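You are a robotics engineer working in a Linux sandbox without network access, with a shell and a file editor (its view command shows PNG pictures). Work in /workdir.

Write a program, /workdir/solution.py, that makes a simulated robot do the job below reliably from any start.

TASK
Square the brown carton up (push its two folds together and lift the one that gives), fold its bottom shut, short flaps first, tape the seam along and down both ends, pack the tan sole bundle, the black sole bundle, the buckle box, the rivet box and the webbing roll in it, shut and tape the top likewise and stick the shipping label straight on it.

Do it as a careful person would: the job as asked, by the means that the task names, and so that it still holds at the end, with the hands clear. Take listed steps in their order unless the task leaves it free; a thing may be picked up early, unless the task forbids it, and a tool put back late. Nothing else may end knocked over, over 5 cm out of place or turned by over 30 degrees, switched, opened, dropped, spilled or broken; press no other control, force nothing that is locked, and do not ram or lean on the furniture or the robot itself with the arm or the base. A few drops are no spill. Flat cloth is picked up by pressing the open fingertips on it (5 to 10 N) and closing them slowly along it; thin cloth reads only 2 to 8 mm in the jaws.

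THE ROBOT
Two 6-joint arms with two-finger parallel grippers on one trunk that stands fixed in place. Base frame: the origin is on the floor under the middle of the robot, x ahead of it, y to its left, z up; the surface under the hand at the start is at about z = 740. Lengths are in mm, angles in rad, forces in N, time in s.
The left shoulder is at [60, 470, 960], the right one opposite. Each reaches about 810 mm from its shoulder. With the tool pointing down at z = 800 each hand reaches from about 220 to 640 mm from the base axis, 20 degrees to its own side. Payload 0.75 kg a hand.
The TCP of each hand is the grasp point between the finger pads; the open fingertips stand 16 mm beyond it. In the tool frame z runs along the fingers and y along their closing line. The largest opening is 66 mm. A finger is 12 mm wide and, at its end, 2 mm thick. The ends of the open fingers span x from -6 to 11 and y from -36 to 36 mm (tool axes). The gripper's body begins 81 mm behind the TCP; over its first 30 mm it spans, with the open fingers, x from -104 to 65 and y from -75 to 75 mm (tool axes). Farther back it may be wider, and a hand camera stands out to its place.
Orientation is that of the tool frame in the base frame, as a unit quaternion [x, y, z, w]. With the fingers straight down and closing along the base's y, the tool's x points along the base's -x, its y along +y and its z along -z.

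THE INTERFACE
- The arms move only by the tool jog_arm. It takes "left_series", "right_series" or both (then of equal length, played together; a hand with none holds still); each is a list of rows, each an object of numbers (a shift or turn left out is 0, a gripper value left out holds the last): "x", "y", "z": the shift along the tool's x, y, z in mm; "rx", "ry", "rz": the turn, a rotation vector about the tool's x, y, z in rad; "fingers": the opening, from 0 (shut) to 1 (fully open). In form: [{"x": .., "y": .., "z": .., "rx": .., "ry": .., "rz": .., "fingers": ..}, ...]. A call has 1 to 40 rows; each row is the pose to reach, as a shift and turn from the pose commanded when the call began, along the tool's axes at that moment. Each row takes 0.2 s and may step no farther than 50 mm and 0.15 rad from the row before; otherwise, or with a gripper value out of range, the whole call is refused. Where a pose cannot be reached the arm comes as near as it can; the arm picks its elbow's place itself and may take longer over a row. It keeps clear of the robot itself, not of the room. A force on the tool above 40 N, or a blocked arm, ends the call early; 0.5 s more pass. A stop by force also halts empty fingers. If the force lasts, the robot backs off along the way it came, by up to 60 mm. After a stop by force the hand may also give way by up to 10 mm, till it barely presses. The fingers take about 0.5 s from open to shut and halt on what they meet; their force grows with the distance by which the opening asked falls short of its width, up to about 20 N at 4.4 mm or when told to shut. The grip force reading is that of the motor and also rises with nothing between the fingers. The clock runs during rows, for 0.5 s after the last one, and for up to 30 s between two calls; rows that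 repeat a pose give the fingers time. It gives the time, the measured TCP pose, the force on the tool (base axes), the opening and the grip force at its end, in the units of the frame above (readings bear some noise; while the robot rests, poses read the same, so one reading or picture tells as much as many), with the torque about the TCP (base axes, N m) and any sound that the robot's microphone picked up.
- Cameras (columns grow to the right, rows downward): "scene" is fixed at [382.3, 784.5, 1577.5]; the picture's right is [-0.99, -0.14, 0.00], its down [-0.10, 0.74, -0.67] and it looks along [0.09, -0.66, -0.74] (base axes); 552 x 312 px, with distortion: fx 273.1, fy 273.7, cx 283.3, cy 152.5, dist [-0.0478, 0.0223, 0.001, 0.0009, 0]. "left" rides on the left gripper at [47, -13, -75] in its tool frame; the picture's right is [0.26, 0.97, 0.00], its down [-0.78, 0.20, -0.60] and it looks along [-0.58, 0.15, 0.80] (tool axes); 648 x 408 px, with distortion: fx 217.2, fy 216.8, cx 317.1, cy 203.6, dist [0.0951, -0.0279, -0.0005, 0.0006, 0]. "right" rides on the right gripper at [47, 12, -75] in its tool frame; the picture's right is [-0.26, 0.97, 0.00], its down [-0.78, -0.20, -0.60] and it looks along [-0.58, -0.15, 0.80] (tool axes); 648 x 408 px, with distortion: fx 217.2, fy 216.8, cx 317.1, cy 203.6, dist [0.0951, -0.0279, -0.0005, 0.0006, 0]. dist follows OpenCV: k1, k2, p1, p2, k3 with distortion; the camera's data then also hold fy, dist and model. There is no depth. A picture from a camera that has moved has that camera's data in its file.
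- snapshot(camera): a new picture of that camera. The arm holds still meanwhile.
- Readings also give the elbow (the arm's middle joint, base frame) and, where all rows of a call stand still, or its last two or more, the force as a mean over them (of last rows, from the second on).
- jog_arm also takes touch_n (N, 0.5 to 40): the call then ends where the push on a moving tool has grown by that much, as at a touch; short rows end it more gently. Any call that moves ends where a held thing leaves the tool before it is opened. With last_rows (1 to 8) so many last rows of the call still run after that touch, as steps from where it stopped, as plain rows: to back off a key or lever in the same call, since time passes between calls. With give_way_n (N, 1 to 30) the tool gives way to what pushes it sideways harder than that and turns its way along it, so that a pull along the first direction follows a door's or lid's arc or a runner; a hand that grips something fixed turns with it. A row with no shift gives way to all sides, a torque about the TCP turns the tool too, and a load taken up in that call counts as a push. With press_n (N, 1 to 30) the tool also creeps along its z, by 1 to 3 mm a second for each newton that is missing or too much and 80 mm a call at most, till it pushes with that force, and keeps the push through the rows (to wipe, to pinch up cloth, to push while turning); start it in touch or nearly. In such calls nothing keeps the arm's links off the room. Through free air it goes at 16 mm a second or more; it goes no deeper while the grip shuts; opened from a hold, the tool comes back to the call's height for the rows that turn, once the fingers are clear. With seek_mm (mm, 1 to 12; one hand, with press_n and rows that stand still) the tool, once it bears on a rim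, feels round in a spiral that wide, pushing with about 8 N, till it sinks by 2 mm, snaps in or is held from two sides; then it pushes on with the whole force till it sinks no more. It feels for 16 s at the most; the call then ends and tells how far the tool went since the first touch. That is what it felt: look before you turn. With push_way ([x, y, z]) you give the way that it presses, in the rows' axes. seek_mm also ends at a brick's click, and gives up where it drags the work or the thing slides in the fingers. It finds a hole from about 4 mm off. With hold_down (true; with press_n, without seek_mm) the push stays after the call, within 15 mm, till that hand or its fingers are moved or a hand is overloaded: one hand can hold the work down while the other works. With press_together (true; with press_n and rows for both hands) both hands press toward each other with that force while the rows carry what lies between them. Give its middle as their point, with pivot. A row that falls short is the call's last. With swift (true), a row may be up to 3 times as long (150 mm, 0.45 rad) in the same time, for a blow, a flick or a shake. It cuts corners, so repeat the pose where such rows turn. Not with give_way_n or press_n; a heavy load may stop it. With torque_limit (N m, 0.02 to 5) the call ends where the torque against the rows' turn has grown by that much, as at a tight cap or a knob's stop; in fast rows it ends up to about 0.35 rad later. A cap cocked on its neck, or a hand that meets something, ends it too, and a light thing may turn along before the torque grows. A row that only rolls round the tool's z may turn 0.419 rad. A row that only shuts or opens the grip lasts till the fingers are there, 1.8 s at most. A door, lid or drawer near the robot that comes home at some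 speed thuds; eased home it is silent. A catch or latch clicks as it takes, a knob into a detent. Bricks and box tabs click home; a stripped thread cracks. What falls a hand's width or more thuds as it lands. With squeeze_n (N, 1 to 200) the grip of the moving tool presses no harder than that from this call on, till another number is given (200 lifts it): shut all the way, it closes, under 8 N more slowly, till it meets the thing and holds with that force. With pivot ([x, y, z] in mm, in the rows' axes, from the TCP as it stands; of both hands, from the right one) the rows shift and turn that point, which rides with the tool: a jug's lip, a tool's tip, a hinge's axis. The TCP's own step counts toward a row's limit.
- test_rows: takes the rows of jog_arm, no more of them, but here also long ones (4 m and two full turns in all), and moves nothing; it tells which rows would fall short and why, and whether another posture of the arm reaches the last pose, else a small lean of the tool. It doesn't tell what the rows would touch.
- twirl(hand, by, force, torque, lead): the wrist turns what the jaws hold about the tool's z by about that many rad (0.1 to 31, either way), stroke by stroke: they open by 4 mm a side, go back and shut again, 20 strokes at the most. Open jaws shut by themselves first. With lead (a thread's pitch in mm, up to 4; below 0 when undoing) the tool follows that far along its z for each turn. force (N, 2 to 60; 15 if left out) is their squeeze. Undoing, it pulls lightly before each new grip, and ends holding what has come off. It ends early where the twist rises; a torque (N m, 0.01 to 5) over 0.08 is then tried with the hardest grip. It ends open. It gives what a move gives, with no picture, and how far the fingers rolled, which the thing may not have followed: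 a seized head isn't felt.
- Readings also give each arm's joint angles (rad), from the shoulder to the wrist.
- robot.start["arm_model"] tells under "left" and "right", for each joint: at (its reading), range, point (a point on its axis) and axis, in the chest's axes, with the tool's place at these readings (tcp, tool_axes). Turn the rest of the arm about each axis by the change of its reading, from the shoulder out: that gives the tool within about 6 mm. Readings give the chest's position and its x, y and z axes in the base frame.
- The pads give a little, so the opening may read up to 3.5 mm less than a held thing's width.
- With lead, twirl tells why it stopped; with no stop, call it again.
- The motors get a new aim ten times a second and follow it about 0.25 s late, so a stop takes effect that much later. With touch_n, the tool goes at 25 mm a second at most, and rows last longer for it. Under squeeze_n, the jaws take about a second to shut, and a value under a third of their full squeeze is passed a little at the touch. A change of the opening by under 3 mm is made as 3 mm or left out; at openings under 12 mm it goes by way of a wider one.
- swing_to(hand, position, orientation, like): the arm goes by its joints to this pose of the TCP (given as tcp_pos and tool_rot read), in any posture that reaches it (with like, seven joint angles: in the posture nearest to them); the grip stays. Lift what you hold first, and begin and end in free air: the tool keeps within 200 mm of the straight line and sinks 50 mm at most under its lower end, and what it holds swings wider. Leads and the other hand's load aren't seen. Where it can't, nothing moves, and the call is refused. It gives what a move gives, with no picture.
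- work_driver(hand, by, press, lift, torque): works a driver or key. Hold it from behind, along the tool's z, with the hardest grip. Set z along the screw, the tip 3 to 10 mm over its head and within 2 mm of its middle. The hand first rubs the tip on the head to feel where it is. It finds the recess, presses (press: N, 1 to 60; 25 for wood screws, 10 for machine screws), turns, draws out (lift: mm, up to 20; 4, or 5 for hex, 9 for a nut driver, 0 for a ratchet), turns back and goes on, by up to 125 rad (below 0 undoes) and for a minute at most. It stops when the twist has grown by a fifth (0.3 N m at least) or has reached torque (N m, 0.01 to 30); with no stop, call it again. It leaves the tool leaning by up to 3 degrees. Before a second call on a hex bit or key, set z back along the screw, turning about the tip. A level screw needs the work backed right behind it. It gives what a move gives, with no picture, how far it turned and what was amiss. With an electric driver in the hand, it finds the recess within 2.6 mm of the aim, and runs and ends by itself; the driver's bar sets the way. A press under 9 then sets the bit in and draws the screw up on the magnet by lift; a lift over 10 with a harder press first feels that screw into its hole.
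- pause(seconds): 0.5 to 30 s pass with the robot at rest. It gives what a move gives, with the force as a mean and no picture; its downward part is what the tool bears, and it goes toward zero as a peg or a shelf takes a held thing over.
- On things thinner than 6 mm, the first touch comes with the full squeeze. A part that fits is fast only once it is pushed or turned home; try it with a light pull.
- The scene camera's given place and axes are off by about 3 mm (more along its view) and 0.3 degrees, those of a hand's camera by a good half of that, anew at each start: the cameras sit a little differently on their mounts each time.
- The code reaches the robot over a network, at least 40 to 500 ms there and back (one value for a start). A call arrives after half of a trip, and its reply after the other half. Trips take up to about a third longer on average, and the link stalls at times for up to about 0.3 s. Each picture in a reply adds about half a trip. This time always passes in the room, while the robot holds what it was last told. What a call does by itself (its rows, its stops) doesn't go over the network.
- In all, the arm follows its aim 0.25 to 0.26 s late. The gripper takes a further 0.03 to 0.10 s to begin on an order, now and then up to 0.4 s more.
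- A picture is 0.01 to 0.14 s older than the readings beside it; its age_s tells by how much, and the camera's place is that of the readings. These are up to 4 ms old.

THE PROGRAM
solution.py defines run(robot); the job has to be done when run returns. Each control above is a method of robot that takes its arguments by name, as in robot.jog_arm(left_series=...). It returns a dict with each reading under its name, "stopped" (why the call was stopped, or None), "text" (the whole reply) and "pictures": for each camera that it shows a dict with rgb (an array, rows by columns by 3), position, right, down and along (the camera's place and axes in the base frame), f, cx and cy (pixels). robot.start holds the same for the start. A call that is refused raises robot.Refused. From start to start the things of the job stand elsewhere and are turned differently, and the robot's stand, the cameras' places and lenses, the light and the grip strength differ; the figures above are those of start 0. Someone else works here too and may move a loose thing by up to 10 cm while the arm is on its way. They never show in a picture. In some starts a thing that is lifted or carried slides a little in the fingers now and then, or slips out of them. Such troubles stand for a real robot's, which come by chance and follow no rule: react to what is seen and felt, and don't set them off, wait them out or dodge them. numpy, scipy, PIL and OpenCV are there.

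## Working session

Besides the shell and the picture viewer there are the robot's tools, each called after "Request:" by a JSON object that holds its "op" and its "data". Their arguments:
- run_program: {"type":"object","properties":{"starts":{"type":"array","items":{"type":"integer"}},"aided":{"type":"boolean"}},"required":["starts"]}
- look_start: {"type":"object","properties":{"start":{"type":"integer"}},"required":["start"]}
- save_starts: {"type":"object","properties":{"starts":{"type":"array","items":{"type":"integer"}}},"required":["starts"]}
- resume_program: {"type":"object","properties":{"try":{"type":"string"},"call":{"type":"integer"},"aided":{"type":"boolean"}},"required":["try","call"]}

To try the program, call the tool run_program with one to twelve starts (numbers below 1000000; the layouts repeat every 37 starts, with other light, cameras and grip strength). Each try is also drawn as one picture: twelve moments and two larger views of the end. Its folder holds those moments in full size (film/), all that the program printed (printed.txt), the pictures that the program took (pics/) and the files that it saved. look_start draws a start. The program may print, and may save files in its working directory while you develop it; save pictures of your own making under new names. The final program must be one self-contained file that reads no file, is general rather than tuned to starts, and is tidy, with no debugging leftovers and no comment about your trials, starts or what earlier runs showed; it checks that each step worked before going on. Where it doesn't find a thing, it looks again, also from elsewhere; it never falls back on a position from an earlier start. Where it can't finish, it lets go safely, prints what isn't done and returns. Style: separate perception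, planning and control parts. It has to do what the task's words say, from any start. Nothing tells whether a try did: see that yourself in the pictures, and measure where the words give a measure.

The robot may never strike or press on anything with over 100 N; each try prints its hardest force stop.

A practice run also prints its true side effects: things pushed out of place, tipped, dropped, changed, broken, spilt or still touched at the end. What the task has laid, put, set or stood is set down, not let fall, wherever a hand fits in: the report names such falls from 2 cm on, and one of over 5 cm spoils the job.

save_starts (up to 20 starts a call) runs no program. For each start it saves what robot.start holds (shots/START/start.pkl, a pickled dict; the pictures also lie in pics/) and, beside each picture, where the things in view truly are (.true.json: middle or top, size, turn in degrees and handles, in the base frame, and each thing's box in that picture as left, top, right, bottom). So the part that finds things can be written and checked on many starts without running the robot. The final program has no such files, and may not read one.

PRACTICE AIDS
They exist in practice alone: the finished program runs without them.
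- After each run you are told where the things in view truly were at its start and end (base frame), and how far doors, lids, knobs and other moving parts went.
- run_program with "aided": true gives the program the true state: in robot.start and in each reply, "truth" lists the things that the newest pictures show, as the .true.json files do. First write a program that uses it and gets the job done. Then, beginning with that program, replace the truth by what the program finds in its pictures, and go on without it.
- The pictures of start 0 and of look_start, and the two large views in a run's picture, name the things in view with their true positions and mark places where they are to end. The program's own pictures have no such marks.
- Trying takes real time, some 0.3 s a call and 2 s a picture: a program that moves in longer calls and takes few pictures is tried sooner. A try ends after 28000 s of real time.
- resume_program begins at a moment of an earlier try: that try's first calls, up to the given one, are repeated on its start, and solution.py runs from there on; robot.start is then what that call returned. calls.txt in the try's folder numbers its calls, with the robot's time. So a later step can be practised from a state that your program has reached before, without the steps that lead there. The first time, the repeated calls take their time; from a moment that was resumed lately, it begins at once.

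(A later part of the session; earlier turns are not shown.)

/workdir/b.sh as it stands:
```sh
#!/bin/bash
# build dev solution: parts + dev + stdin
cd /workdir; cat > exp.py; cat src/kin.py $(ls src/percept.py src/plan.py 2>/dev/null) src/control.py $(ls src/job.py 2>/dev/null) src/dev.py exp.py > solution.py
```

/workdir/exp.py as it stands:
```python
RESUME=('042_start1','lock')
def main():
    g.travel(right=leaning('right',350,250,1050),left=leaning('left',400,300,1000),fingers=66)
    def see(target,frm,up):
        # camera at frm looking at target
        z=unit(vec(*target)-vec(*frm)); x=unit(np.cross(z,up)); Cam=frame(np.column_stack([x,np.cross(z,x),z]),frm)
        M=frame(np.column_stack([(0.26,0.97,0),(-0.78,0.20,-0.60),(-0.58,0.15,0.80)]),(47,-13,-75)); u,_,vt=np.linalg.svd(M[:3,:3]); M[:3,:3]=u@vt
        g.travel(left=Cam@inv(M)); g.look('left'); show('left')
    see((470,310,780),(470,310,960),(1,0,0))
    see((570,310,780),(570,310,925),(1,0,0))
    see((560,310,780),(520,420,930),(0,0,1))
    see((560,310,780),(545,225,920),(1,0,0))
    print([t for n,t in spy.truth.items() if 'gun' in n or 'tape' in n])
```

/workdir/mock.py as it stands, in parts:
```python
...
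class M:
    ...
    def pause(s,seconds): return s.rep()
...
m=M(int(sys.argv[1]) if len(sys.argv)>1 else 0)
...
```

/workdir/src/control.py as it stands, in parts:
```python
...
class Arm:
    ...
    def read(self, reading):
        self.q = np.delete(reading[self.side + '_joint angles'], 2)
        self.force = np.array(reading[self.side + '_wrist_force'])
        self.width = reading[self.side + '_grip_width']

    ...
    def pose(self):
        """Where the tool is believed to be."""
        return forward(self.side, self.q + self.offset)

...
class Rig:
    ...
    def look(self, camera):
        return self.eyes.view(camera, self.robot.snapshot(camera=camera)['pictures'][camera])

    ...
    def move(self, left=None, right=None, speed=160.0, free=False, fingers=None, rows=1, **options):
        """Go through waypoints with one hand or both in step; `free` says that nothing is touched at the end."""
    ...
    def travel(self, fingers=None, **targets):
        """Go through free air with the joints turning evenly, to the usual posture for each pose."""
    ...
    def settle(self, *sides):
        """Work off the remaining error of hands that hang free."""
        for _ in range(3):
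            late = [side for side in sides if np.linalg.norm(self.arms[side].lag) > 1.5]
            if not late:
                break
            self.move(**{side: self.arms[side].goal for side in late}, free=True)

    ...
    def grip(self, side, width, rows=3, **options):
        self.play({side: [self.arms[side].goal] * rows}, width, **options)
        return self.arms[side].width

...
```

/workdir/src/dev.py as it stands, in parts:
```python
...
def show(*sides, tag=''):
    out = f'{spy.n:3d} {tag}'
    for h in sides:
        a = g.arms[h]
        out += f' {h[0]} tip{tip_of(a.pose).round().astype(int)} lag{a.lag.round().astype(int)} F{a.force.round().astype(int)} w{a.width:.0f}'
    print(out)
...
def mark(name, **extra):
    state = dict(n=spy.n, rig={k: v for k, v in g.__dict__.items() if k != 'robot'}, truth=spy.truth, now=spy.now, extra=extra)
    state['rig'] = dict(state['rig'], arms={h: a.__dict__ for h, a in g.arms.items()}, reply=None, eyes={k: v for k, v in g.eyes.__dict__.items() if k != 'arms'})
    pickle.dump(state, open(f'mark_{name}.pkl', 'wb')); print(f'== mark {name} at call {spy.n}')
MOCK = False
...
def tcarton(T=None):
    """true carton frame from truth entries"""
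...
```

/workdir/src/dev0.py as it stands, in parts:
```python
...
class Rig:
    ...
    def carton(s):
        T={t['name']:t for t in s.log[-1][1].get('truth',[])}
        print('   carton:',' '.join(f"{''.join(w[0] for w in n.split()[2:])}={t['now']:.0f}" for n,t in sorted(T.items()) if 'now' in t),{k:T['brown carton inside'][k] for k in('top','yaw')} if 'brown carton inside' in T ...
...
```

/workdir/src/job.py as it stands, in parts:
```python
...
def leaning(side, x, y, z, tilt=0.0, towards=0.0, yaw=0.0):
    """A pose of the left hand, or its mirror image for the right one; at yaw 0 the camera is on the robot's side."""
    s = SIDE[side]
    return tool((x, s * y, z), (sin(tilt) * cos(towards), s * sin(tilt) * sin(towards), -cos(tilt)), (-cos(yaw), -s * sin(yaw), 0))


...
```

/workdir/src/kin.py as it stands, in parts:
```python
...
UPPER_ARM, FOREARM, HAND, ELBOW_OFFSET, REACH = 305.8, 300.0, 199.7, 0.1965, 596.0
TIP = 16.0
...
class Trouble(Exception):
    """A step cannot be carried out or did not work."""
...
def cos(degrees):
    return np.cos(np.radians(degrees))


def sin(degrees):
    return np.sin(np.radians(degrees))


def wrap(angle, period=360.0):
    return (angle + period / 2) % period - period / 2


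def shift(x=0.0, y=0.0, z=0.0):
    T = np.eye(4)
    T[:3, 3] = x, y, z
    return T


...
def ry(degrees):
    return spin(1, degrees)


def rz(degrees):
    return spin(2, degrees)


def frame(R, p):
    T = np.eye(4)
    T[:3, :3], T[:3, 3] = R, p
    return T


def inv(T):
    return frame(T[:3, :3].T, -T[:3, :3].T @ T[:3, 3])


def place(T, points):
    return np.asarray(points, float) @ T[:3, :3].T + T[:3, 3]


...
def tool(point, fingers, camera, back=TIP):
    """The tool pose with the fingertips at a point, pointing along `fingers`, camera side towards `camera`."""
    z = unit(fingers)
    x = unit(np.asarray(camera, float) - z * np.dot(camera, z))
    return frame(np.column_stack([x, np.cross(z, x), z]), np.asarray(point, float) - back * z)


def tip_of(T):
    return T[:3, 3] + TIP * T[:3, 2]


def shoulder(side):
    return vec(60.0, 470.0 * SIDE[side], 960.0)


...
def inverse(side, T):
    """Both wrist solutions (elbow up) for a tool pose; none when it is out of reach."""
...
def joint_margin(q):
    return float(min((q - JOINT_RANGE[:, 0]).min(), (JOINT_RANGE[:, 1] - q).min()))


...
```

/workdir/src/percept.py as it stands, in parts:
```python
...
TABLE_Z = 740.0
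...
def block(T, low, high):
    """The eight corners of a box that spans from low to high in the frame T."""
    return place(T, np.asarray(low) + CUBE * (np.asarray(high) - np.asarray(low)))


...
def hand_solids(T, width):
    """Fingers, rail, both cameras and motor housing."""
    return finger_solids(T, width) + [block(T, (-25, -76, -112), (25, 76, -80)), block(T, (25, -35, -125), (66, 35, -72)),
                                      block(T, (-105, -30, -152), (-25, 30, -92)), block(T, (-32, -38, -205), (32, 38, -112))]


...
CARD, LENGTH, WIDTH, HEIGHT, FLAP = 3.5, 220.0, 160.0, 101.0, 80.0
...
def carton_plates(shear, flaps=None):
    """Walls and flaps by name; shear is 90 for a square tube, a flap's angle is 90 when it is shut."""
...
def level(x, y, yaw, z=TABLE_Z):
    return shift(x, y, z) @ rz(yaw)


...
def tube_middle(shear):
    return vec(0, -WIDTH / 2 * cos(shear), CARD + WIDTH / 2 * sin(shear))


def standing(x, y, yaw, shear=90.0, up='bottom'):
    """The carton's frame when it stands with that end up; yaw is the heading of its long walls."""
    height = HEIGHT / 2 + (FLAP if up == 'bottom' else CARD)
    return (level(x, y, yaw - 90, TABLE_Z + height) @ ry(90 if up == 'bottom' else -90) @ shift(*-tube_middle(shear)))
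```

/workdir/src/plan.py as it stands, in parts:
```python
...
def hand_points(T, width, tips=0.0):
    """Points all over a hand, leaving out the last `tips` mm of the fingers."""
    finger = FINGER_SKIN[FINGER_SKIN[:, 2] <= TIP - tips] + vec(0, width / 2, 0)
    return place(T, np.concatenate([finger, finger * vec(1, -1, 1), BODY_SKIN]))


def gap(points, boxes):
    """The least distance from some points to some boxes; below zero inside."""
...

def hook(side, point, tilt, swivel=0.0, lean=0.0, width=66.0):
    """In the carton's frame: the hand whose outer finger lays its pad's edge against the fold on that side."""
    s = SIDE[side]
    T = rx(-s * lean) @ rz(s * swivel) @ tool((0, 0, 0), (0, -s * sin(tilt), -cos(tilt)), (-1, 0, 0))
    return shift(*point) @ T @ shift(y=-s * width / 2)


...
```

```bash
cd /workdir; python3 - <<'E'
s=open('src/percept.py').read()
s=s[:s.index("def standing(")]+'''class Carton:
    """The carton standing on the table, on its open lower flaps or on its shut ones.

    The yaw is the heading of its long walls towards the left end; `flaps` are the angles of the upper flaps."""

    def __init__(self, x, y, yaw, shear=90.0, legs=True, flaps=None):
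        self.x, self.y, self.yaw, self.shear, self.legs = x, y, yaw, shear, legs
        self.flaps = {**dict.fromkeys(('front', 'left', 'back', 'right'), 0.0), **(flaps or {})}
        self.rim = level(x, y, yaw, TABLE_Z + HEIGHT + (FLAP if legs else CARD / 2))
        self.frame = self.rim @ shift(z=-HEIGHT / 2) @ rz(-90) @ ry(90) @ shift(*-tube_middle(shear))

    def changed(self, flaps=None, **others):
        now = {name: getattr(self, name) for name in ('x', 'y', 'yaw', 'shear', 'legs')}
        return Carton(**{**now, **others}, flaps={**self.flaps, **(flaps or {})})

    def crease(self, name):
        return self.frame @ crease(self.shear, 'bottom', name)

    def solids(self, without=()):
        """Walls and flaps, but for the named upper flaps."""
        angles = {('bottom', name): angle for name, angle in self.flaps.items()}
        return [place(self.frame, plate) for key, plate in carton_plates(self.shear, angles).items()
                if not (key[0] == 'bottom' and key[1] in without or key[0] == 'top' and not self.legs)]
'''
open('src/percept.py','w').write(s)
s=open('src/plan.py').read()
s=s.replace('''def hook(''','''def hand_boxes(T, width):
    """Boxes that enclose a hand."""
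    return hand_solids(T, width)[2:] + [block(T, (-12, -width / 2 - 10, -15), (16, width / 2 + 10, TIP)),
                                        block(T, (-16, -width / 2 - 28, -80), (30, width / 2 + 28, -15))]


def ease(side, poses, obstacles, width, tips=0.0):
    """How comfortably an arm takes these poses: 1 with room to spare, below 0 not at all.

    `obstacles` is a list of boxes, or one such list for each pose."""
    least = 1.0
    for T in poses:
        found = inverse(side, T)
        if not found:
            return -np.inf
        stretch = np.linalg.norm(T[:3, 3] - HAND * T[:3, 2] - shoulder(side))
        least = min(least, (REACH - stretch) / 20, joint_margin(found[0]) / 0.25 - 0.2, found[0][4] / 0.25 - 0.3)
    for k, T in enumerate(poses if least > 0 else []):
        boxes = obstacles[k] if obstacles and isinstance(obstacles[0], list) else obstacles
        least = min(least, gap(hand_points(T, width, tips), boxes) / 12)
    return least


def choose(side, plans, obstacles, width, tips=0.0, what='do that'):
    """Of some lists of poses, the first that is comfortable, or else the most comfortable one."""
    best, most = None, 0.0
    for plan in plans:
        comfort = ease(side, plan, obstacles, width, tips)
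        if comfort > most:
            best, most = plan, comfort
        if most >= 1:
            break
    if best is None:
        raise Trouble(f'the {side} hand has no room to {what}')
    return best


def pointings(tilts=(0, 15, 30, 45, 60), step=45, rolls=(0, 90, 180, 270)):
    """Ways to point the fingers down, the more upright ones first, as poses with the fingertips at the origin."""
    return [rz(towards) @ ry(-tilt) @ rz(roll) @ tool((0, 0, 0), (0, 0, -1), (-1, 0, 0))
            for tilt in tilts for towards in range(0, 360 if tilt else 90, step) for roll in rolls]


def flap_grips(carton, name, alongs, tilts=(0, 20, 35, 50), depth=30):
    """Hand poses that pinch an upper flap, leaning along its crease; `alongs` are places on that crease."""
    F = carton.crease(name) @ ry(carton.flaps[name])
    return [F @ tool((0, along, FLAP - depth), (0, sin(way * tilt), -cos(tilt)), (0, camera, 0))
            for tilt in tilts for along in alongs for way in (1, -1)[:2 if tilt else 1] for camera in (1, -1)]


def on_flap(angle, radius, along, off=4.0):
    """In a crease's frame, a point just off the outer face of its flap."""
    return place(ry(angle), (-off, along, radius))


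def hook(''')
open('src/plan.py','w').write(s)
s=open('src/dev.py').read()
s+='''
def tbox(legs=True):
    """standing carton from truth"""
    C = tcarton(); a = spy.shear; m = place(C, tube_middle(a)); up = 'bottom' if C[2, 0] < 0 else 'top'
    fl = {n.split()[2]: t['now'] for n, t in spy.truth.items() if n.endswith(up + ' flap')}
    yaw = np.degrees(np.arctan2(C[1, 1], C[0, 1]))
    if up == 'top': fl = dict(fl, front=fl['back'], back=fl['front']); a = 180 - a
    if abs(wrap(yaw - 70)) > 90: yaw = wrap(yaw + 180); fl = dict(front=fl['back'], back=fl['front'], left=fl['right'], right=fl['left'])
    return Carton(m[0], m[1], yaw, a, up == 'bottom', fl)
def pb(tag=''):
    b = tbox(); C = tcarton(); legs = [round(t['now']) for n, t in sorted(spy.now.items()) if n.endswith(('front top flap', 'back top flap'))]
    print(f'{spy.n:3d} {tag} box {b.x:.0f},{b.y:.0f},{place(C, tube_middle(spy.shear))[2]:.0f} h{b.yaw:.0f} sh{b.shear:.0f} tilt{np.degrees(np.arccos(min(1, abs(C[2, 0])))):.0f}', ' '.join(f'{k[0]}{v:.0f}' for k, v in b.flaps.items()), 'legs', legs)
def gun():
    t = spy.truth['red tape gun']; return level(*t['centre'][:2], t['yaw'], 778) @ shift(141, -50, 0)
'''
open('src/dev.py','w').write(s)
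E
./b.sh <<'E'
RESUME=('042_start1','lock')
def main():
    g.travel(left=leaning('left',350,330,1050),fingers=0); g.look('scene')
    b=tbox(); to=b.changed(x=400,y=30,yaw=40); D=to.frame@inv(b.frame); up=shift(z=8)
    P=choose('right',([G@shift(z=-60),G,up@D@G] for G in flap_grips(b,'back',(-60,-30,30,60))),[b.solids(['back'])]*2+[[]],40)
    g.travel(right=shift(z=30)@P[0],fingers=40); g.move(right=P[0],free=True); g.move(right=P[1],speed=80,free=True); g.settle('right'); print(g.grip('right',0))
    g.move(right=[up@P[1],P[2],D@P[1]],speed=100); g.look('scene'); pb()
    b=to if MOCK else tbox(); F=b.crease('front'); al=place(inv(F),tip_of(R.pose))[1]*.7
    pts=[place(F,p) for p in ((-10,al,110),on_flap(15,60,al),on_flap(45,58,al),on_flap(70,55,al),on_flap(92,55,al))]
    P=choose('left',([shift(*p)@rz(b.yaw)@T for p in pts] for T in pointings((15,30,45))),b.solids(['front','left','right'])+hand_boxes(R.pose,3),0,30)
    g.travel(left=P[0]); g.move(left=P[1],free=True); g.move(left=P[2:4],speed=60); pb(); g.move(left=P[4],speed=60,push={'left':(0,0,-8)}); pb(); show('left')
    g.grip('right',30); g.move(right=R.goal@shift(z=-60),free=True); pb()
    b=to if MOCK else tbox(); F=b.crease('back'); al=place(inv(F),tip_of(L.pose))[1]
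    pts=[place(F,p) for p in ((-25,al,110),(-25,al,60),on_flap(15,60,al),on_flap(45,58,al),on_flap(70,55,al),on_flap(92,50,al))]
    P=choose('right',([shift(*p)@rz(b.yaw)@T for p in pts] for T in pointings((15,30,45,60))),b.solids(['front','back','left','right'])+hand_boxes(L.pose,0),0,30)
    g.travel(right=P[0],fingers=0); g.move(right=P[1],free=True)
    for T in P[2:]: g.move(right=T,speed=60); pb()
    g.move(right=P[-1],push={'right':(0,0,-6)}); spy.pause(seconds=3); pb(); show('left','right')
    g.move(left=shift(z=70)@L.goal,right=shift(z=70)@R.goal,push={'left':(0,0,0),'right':(0,0,0)},free=True); g.look('scene'); pb(); mark('long')
E
python3 mock.py 1 2>&1| cut -c1-200
```

```text
0.0
176  box 417,63,871 h97 sh92 tilt0 f25 l80 b-1 r87 legs [0]
179  box 417,63,871 h97 sh92 tilt0 f25 l80 b-1 r87 legs [0]
180  box 417,63,871 h97 sh92 tilt0 f25 l80 b-1 r87 legs [0]
180  l tip[351  24 923] lag[0 0 0] F[0 0 0] w0
182  box 417,63,871 h97 sh92 tilt0 f25 l80 b-1 r87 legs [0]
185  box 417,63,871 h97 sh92 tilt0 f25 l80 b-1 r87 legs [0]
186  box 417,63,871 h97 sh92 tilt0 f25 l80 b-1 r87 legs [0]
187  box 417,63,871 h97 sh92 tilt0 f25 l80 b-1 r87 legs [0]
188  box 417,63,871 h97 sh92 tilt0 f25 l80 b-1 r87 legs [0]
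190  box 417,63,871 h97 sh92 tilt0 f25 l80 b-1 r87 legs [0]
190  l tip[351  24 923] lag[0 0 0] F[0 0 0] w0 r tip[389 -21 923] lag[0 0 0] F[0 0 0] w0
192  box 417,63,871 h97 sh92 tilt0 f25 l80 b-1 r87 legs [0]
== mark long at call 192
```

Request:
{"op": "resume_program", "data": {"try": "runs/042_start1", "call": 168, "aided": true}}

```text
start 1: the program ran to its end; ended at 371 s after 25 calls; force stops 1, the hardest at 46 N; side effects: carton is still touched; carton back bottom is still touched; picture: runs/044_start1/film.png
truly, at the start (base frame, mm): tan sole bundle middle [405.0, -250.0, 768.0], turned -87.0 degrees; brown carton inside top [395.0, 100.0, 823.0], turned -90.0 degrees; black sole bundle middle [405.0, -340.0, 768.0], turned -87.0 degrees; buckle box middle [560.0, -242.0, 767.0], turned -94.0 degrees; rivet box middle [560.0, -320.0, 765.0], turned -94.0 degrees; webbing roll middle [545.0, -403.0, 761.0], turned -90.0 degrees; shipping label middle [525.0, 460.0, 824.0], turned -90.0 degrees; brown carton right bottom flap middle [353.0, -90.0, 745.0], turned to -0.0 degrees (shut 90.0, open 0.0); brown carton back bottom flap middle [349.0, -60.0, 751.0], turned to 0.0 degrees (shut 90.0, open 0.0); brown carton back wall middle [440.0, -60.0, 751.0], turned to 178.0 degrees (shut 90.0, open 0.0); sample board middle [470.0, -325.0, 744.0], turned -90.0 degrees; brown carton left bottom flap middle [353.0, 130.0, 748.0], turned to 0.0 degrees (shut 90.0, open 0.0); brown carton front bottom flap middle [349.0, 100.0, 742.0], turned to 0.0 degrees (shut 90.0, open 0.0); brown carton back top flap middle [531.0, -60.0, 751.0], turned to 0.0 degrees (shut 90.0, open 0.0); brown carton left wall middle [440.0, 130.0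, 748.0], turned to 2.0 degrees (shut 90.0, open 0.0); brown carton left top flap middle [527.0, 130.0, 748.0], turned to 0.0 degrees (shut 90.0, open 0.0)
truly, at the end (base frame, mm): brown carton middle [443.0, 78.0, 945.0], turned -169.0 degrees; tan sole bundle middle [405.0, -250.0, 768.0], turned -87.0 degrees; brown carton inside top [461.0, -12.0, 963.0], turned -169.0 degrees; black sole bundle middle [405.0, -340.0, 768.0], turned -87.0 degrees; buckle box middle [560.0, -242.0, 767.0], turned -94.0 degrees; rivet box middle [560.0, -320.0, 765.0], turned -94.0 degrees; webbing roll middle [545.0, -403.0, 761.0], turned -90.0 degrees; shipping label middle [525.0, 460.0, 824.0], turned -90.0 degrees; brown carton front bottom flap middle [453.0, 40.0, 1026.0], turned to 18.3 degrees (shut 90.0, open 0.0); brown carton back bottom flap middle [477.0, -95.0, 984.0], turned to 10.8 degrees (shut 90.0, open 0.0); brown carton right bottom flap middle [391.0, -27.0, 973.0], turned to 81.6 degrees (shut 90.0, open 0.0); brown carton right wall middle [347.0, -20.0, 924.0], turned to 89.9 degrees (shut 90.0, open 0.0); brown carton back wall middle [470.0, -75.0, 896.0], turned to 90.1 degrees (shut 90.0, open 0.0); brown carton left bottom flap middle [532.0, -1.0, 968.0], turned to 81.7 degrees (shut 90.0, open 0.0); brown carton front top flap middle [435.0, 104.0, 858.0], turned to 1.3 degrees (shut 90.0, open 0.0); brown carton right top flap middle [339.0, 6.0, 841.0], turned to -0.0 degrees (shut 90.0, open 0.0)
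truly, parts that move: brown carton right bottom flap turns from 90 (shut) to 0 (open) degrees: -0 at the start, -0 to 88.3 on the way, 81.6 at the end; brown carton back bottom flap turns from 90 (shut) to 0 (open) degrees: 0 at the start, -8.4 to 15.7 on the way, 10.8 at the end; brown carton back wall turns from 90 (shut) to 0 (open) degrees: 178 at the start, 88.2 to 178 on the way, 90.1 at the end; brown carton left bottom flap turns from 90 (shut) to 0 (open) degrees: 0 at the start, 0 to 83.3 on the way, 81.7 at the end; brown carton front bottom flap turns from 90 (shut) to 0 (open) degrees: 0 at the start, 0 to 36.6 on the way, 18.3 at the end; brown carton back top flap turns from 90 (shut) to 0 (open) degrees: 0 at the start, 0 to 0.3 on the way, 0.3 at the end; brown carton left wall turns from 90 (shut) to 0 (open) degrees: 2 at the start, 2 to 91.6 on the way, 91.6 at the end; brown carton left top flap turns from 90 (shut) to 0 (open) degrees: 0 at the start, 0 to 0 on the way, 0 at the end
2.6
177  box 403,34,872 h40 sh91 tilt0 f24 l80 b-1 r87 legs [0]
180  box 432,11,871 h36 sh92 tilt0 f28 l81 b3 r87 legs [0]
181  box 439,1,870 h36 sh92 tilt0 f37 l83 b5 r88 legs [-8]
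181  l tip[347  36 924] lag[-7  8  1] F[-9 12 16] w0
183  box 440,-47,884 h15 sh91 tilt10 f26 l82 b7 r86 legs [-2]
186  box 454,-31,885 h15 sh91 tilt11 f22 l81 b2 r85 legs [1]
187  box 460,-25,884 h14 sh91 tilt11 f22 l81 b10 r85 legs [1]
188  box 464,-21,882 h14 sh90 tilt11 f19 l81 b16 r83 legs [1]
   !!189 stops so far: 1, the hardest at 46 N / stopped in row 2 (right hand): the force on the tool passed its limit at 46 N (the readings are from after the stop); the commanded pose is now the measured one
189  box 470,-15,877 h13 sh90 tilt7 f18 l82 b0 r82 legs [1]
191  box 470,-14,877 h13 sh90 tilt6 f18 l82 b12 r82 legs [1]
191  l tip[376  57 908] lag[ 23  30 -15] F[-2  8  0] w0 r tip[ 418 -109  970] lag[ 28 -15  47] F[ -1 -18  31] w10
193  box 457,1,920 h11 sh90 tilt18 f18 l82 b11 r82 legs [1]
== mark long at call 193
```

```bash
cd /workdir; ls; wc -l src/*.py; cat b.sh
```

```text
K.py
an1.py
an2.py
an3.py
an4.py
b.sh
cal1.py
cal2.py
colors.py
design.py
exp.py
jl.py
lay.py
lg.py
lib0.py
mock.py
mont.py
pics
plot.py
runs
shots
solution.py
src
start0
t1.py
t2.py
truthutil.py
v
vlib.py
  207 src/control.py
   96 src/dev.py
   94 src/dev0.py
   68 src/job.py
  178 src/kin.py
  443 src/percept.py
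  110 src/plan.py
 1196 total
#!/bin/bash
# build dev solution: parts + dev + stdin
cd /workdir; cat > exp.py; cat src/kin.py $(ls src/percept.py src/plan.py 2>/dev/null) src/control.py $(ls src/job.py 2>/dev/null) src/dev.py exp.py > solution.py
```

```bash
cd /workdir; cat src/kin.py src/plan.py
```

```text
import numpy as np
import cv2
from scipy.optimize import least_squares
from scipy.spatial.transform import Rotation

# ======================================================================
# Geometry.  Poses are 4 x 4 matrices in mm; angles are degrees, except joint angles.
# ======================================================================

SIDE = {'left': 1.0, 'right': -1.0}
UPPER_ARM, FOREARM, HAND, ELBOW_OFFSET, REACH = 305.8, 300.0, 199.7, 0.1965, 596.0
TIP = 16.0
JOINT_RANGE = np.array([[-3.054, 3.054], [-1.815, 1.221], [0.035, 3.106],
                        [-3.054, 3.054], [-1.832, 2.199], [-3.054, 3.054]])


class Trouble(Exception):
    """A step cannot be carried out or did not work."""


def vec(*values):
    return np.array(values, float)


def unit(v):
    return np.asarray(v, float) / np.linalg.norm(v)


def cos(degrees):
    return np.cos(np.radians(degrees))


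def sin(degrees):
    return np.sin(np.radians(degrees))


def wrap(angle, period=360.0):
    return (angle + period / 2) % period - period / 2


def shift(x=0.0, y=0.0, z=0.0):
    T = np.eye(4)
    T[:3, 3] = x, y, z
    return T


def spin(axis, degrees):
    T = np.eye(4)
    a, b = (axis + 1) % 3, (axis + 2) % 3
    T[a, a] = T[b, b] = cos(degrees)
    T[b, a] = sin(degrees)
    T[a, b] = -T[b, a]
    return T


def rx(degrees):
    return spin(0, degrees)


def ry(degrees):
    return spin(1, degrees)


def rz(degrees):
    return spin(2, degrees)


def frame(R, p):
    T = np.eye(4)
    T[:3, :3], T[:3, 3] = R, p
    return T


def inv(T):
    return frame(T[:3, :3].T, -T[:3, :3].T @ T[:3, 3])


def place(T, points):
    return np.asarray(points, float) @ T[:3, :3].T + T[:3, 3]


def nudge(six):
    """The pose for a shift and a rotation vector."""
    return frame(cv2.Rodrigues(np.array(six[3:], float))[0], six[:3])


def as_six(T):
    return np.r_[T[:3, 3], Rotation.from_matrix(T[:3, :3]).as_rotvec()]


def heading(T):
    return float(np.degrees(np.arctan2(T[1, 0], T[0, 0])))


def tool(point, fingers, camera, back=TIP):
    """The tool pose with the fingertips at a point, pointing along `fingers`, camera side towards `camera`."""
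    z = unit(fingers)
    x = unit(np.asarray(camera, float) - z * np.dot(camera, z))
    return frame(np.column_stack([x, np.cross(z, x), z]), np.asarray(point, float) - back * z)


def tip_of(T):
    return T[:3, 3] + TIP * T[:3, 2]


def shoulder(side):
    return vec(60.0, 470.0 * SIDE[side], 960.0)


def chain(side, q):
    """Frames of the upper arm, forearm, rolled forearm and tool for six joint angles."""
    s, d = -SIDE[side], np.degrees(q)
    upper = shift(*shoulder(side)) @ rz(s * d[0]) @ ry(d[1] + np.degrees(ELBOW_OFFSET))
    fore = upper @ shift(z=UPPER_ARM) @ ry(d[2] - np.degrees(ELBOW_OFFSET))
    wrist = fore @ shift(z=FOREARM) @ rz(s * d[3])
    return upper, fore, wrist, wrist @ ry(d[4]) @ rz(s * d[5]) @ shift(z=HAND)


def forward(side, q):
    return chain(side, q)[3]


def inverse(side, T):
    """Both wrist solutions (elbow up) for a tool pose; none when it is out of reach."""
    s = -SIDE[side]
    w = T[:3, 3] - T[:3, 2] * HAND - shoulder(side)
    reach = np.linalg.norm(w)
    if not 120 < reach < REACH:
        return []
    c = (reach ** 2 - UPPER_ARM ** 2 - FOREARM ** 2) / (2 * UPPER_ARM * FOREARM)
    bend = np.arccos(c)
    upper = np.arctan2(np.hypot(w[0], w[1]), w[2]) - np.arctan2(FOREARM * np.sin(bend), UPPER_ARM + FOREARM * c)
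    waist = np.arctan2(w[1], w[0])
    M = (rz(np.degrees(waist)) @ ry(np.degrees(upper + bend))).T @ frame(T[:3, :3], 0)
    pitch = np.arccos(np.clip(M[2, 2], -1, 1))
    return [vec(s * waist, upper - ELBOW_OFFSET, bend + ELBOW_OFFSET, s * np.arctan2(k * M[1, 2], k * M[0, 2]),
                k * pitch, s * np.arctan2(k * M[2, 1], -k * M[2, 0])) for k in (1, -1)]


def nearest_posture(side, T, q):
    """The joint angles for a pose that follow on from q without a jump, or None."""
    found = [q + wrap(a - q, 2 * np.pi) for a in inverse(side, T)]
    return min(found, key=lambda a: np.abs(a - q).sum()) if found else None


def joint_margin(q):
    return float(min((q - JOINT_RANGE[:, 0]).min(), (JOINT_RANGE[:, 1] - q).min()))


def posture(side, T):
    """The joint angles for a pose with the wrist bent the usual way."""
    found = inverse(side, T)
    if not found or joint_margin(found[0]) < 0.03:
        raise Trouble(f'the {side} arm cannot reach {np.round(T[:3, 3])}')
    return found[0]


def joint_axes(side, q):
    """Axis and a point of each joint, the link frames, for six joint angles."""
    upper, fore, wrist, hand = links = chain(side, q)
    s = -SIDE[side]
    axes = np.array([vec(0, 0, s), upper[:3, 1], upper[:3, 1], s * fore[:3, 2], wrist[:3, 1], s * hand[:3, 2]])
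    return axes, np.array([T[:3, 3] for T in (upper, upper, fore, wrist, wrist, wrist)]), links


def gravity_levers(side, q):
    """For each joint, the gravity torque of a unit lever along the upper arm, forearm, tool z and tool x."""
    axes, _, (upper, fore, _, hand) = joint_axes(side, q)
    along = np.array([upper[:3, 2], fore[:3, 2], hand[:3, 2], hand[:3, 0]])
    levers = axes @ np.cross(along, vec(0, 0, -1)).T
    levers[2:, 0] = levers[3:, 1] = 0
    return levers


def between(A, B, share, about=TIP):
    """A pose part of the way from A to B, with the point `about` mm beyond the TCP going straight."""
    A, B = A @ shift(z=about), B @ shift(z=about)
    return A @ nudge(as_six(inv(A) @ B) * share) @ shift(z=-about)


# ======================================================================
# Planning: clearances and hand poses
# ======================================================================

def skin(solid, spacing):
    """Points on the edges and diagonals of a convex solid."""
    pairs = [(a, b) for a in range(len(solid)) for b in range(a)]
    return np.concatenate([np.linspace(solid[a], solid[b], int(np.linalg.norm(solid[a] - solid[b]) / spacing) + 2)
                           for a, b in pairs])


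def thinned(points, cell):
    return points[np.unique(np.round(points / cell), axis=0, return_index=True)[1]]


FINGER_SKIN = thinned(skin(finger_solids(np.eye(4), 0)[0], 4.0), 5.0)
BODY_SKIN = thinned(np.concatenate([skin(solid, 9.0) for solid in hand_solids(np.eye(4), 0)[2:]]), 10.0)


def hand_points(T, width, tips=0.0):
    """Points all over a hand, leaving out the last `tips` mm of the fingers."""
    finger = FINGER_SKIN[FINGER_SKIN[:, 2] <= TIP - tips] + vec(0, width / 2, 0)
    return place(T, np.concatenate([finger, finger * vec(1, -1, 1), BODY_SKIN]))


def gap(points, boxes):
    """The least distance from some points to some boxes; below zero inside."""
    least = np.inf
    for box in boxes:
        edges = box[[4, 2, 1]] - box[0]
        size = np.linalg.norm(edges, axis=1)
        beyond = np.abs((points - box.mean(axis=0)) @ (edges / size[:, None]).T) - size / 2
        least = min(least, (np.linalg.norm(np.maximum(beyond, 0), axis=1) + np.minimum(beyond.max(axis=1), 0)).min())
    return least


def hand_boxes(T, width):
    """Boxes that enclose a hand."""
    return hand_solids(T, width)[2:] + [block(T, (-12, -width / 2 - 10, -15), (16, width / 2 + 10, TIP)),
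                                        block(T, (-16, -width / 2 - 28, -80), (30, width / 2 + 28, -15))]


def ease(side, poses, obstacles, width, tips=0.0):
    """How comfortably an arm takes these poses: 1 with room to spare, below 0 not at all.

    `obstacles` is a list of boxes, or one such list for each pose."""
    least = 1.0
    for T in poses:
        found = inverse(side, T)
        if not found:
            return -np.inf
        stretch = np.linalg.norm(T[:3, 3] - HAND * T[:3, 2] - shoulder(side))
        least = min(least, (REACH - stretch) / 20, joint_margin(found[0]) / 0.25 - 0.2, found[0][4] / 0.25 - 0.3)
    for k, T in enumerate(poses if least > 0 else []):
        boxes = obstacles[k] if obstacles and isinstance(obstacles[0], list) else obstacles
        least = min(least, gap(hand_points(T, width, tips), boxes) / 12)
    return least


def choose(side, plans, obstacles, width, tips=0.0, what='do that'):
    """Of some lists of poses, the first that is comfortable, or else the most comfortable one."""
    best, most = None, 0.0
    for plan in plans:
        comfort = ease(side, plan, obstacles, width, tips)
        if comfort > most:
            best, most = plan, comfort
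        if most >= 1:
            break
    if best is None:
        raise Trouble(f'the {side} hand has no room to {what}')
    return best


def pointings(tilts=(0, 15, 30, 45, 60), step=45, rolls=(0, 90, 180, 270)):
    """Ways to point the fingers down, the more upright ones first, as poses with the fingertips at the origin."""
    return [rz(towards) @ ry(-tilt) @ rz(roll) @ tool((0, 0, 0), (0, 0, -1), (-1, 0, 0))
            for tilt in tilts for towards in range(0, 360 if tilt else 90, step) for roll in rolls]


def flap_grips(carton, name, alongs, tilts=(0, 20, 35, 50), depth=30):
    """Hand poses that pinch an upper flap, leaning along its crease; `alongs` are places on that crease."""
    F = carton.crease(name) @ ry(carton.flaps[name])
    return [F @ tool((0, along, FLAP - depth), (0, sin(way * tilt), -cos(tilt)), (0, camera, 0))
            for tilt in tilts for along in alongs for way in (1, -1)[:2 if tilt else 1] for camera in (1, -1)]


def on_flap(angle, radius, along, off=4.0):
    """In a crease's frame, a point just off the outer face of its flap."""
    return place(ry(angle), (-off, along, radius))


def hook(side, point, tilt, swivel=0.0, lean=0.0, width=66.0):
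    """In the carton's frame: the hand whose outer finger lays its pad's edge against the fold on that side."""
    s = SIDE[side]
    T = rx(-s * lean) @ rz(s * swivel) @ tool((0, 0, 0), (0, -s * sin(tilt), -cos(tilt)), (-1, 0, 0))
    return shift(*point) @ T @ shift(y=-s * width / 2)


def opening_stage(C, shear, heights, slide, back_off=-1.5):
    """Both hooks for a tube opened to `shear`, slid to the right by `slide` times its shrinking, and the diagonal."""
    y = -slide * WIDTH * (1 - cos(shear))
    swivel, lean = np.interp(shear, (10, 16), (0, -90)), np.interp(shear, (12, 40, 90), (0, 5, 50))
    left = hook('left', (-10, y + LENGTH / 2 + CARD * sin(shear) - 6 * sin(swivel) * cos(lean) + back_off,
                         heights[0] + 4 * sin(lean)), 15, swivel, lean)
    right = hook('right', (-10, y - LENGTH / 2 - WIDTH * cos(shear) - back_off,
                           heights[1] + WIDTH * (sin(shear) - sin(2)) - np.interp(shear, (20, 70), (0, 10))),
                 np.interp(shear, (20, 70), (15, 25)))
    return C @ left, C @ right, C[:3, :3] @ unit((0, LENGTH + WIDTH * cos(shear), -WIDTH * sin(shear)))
```

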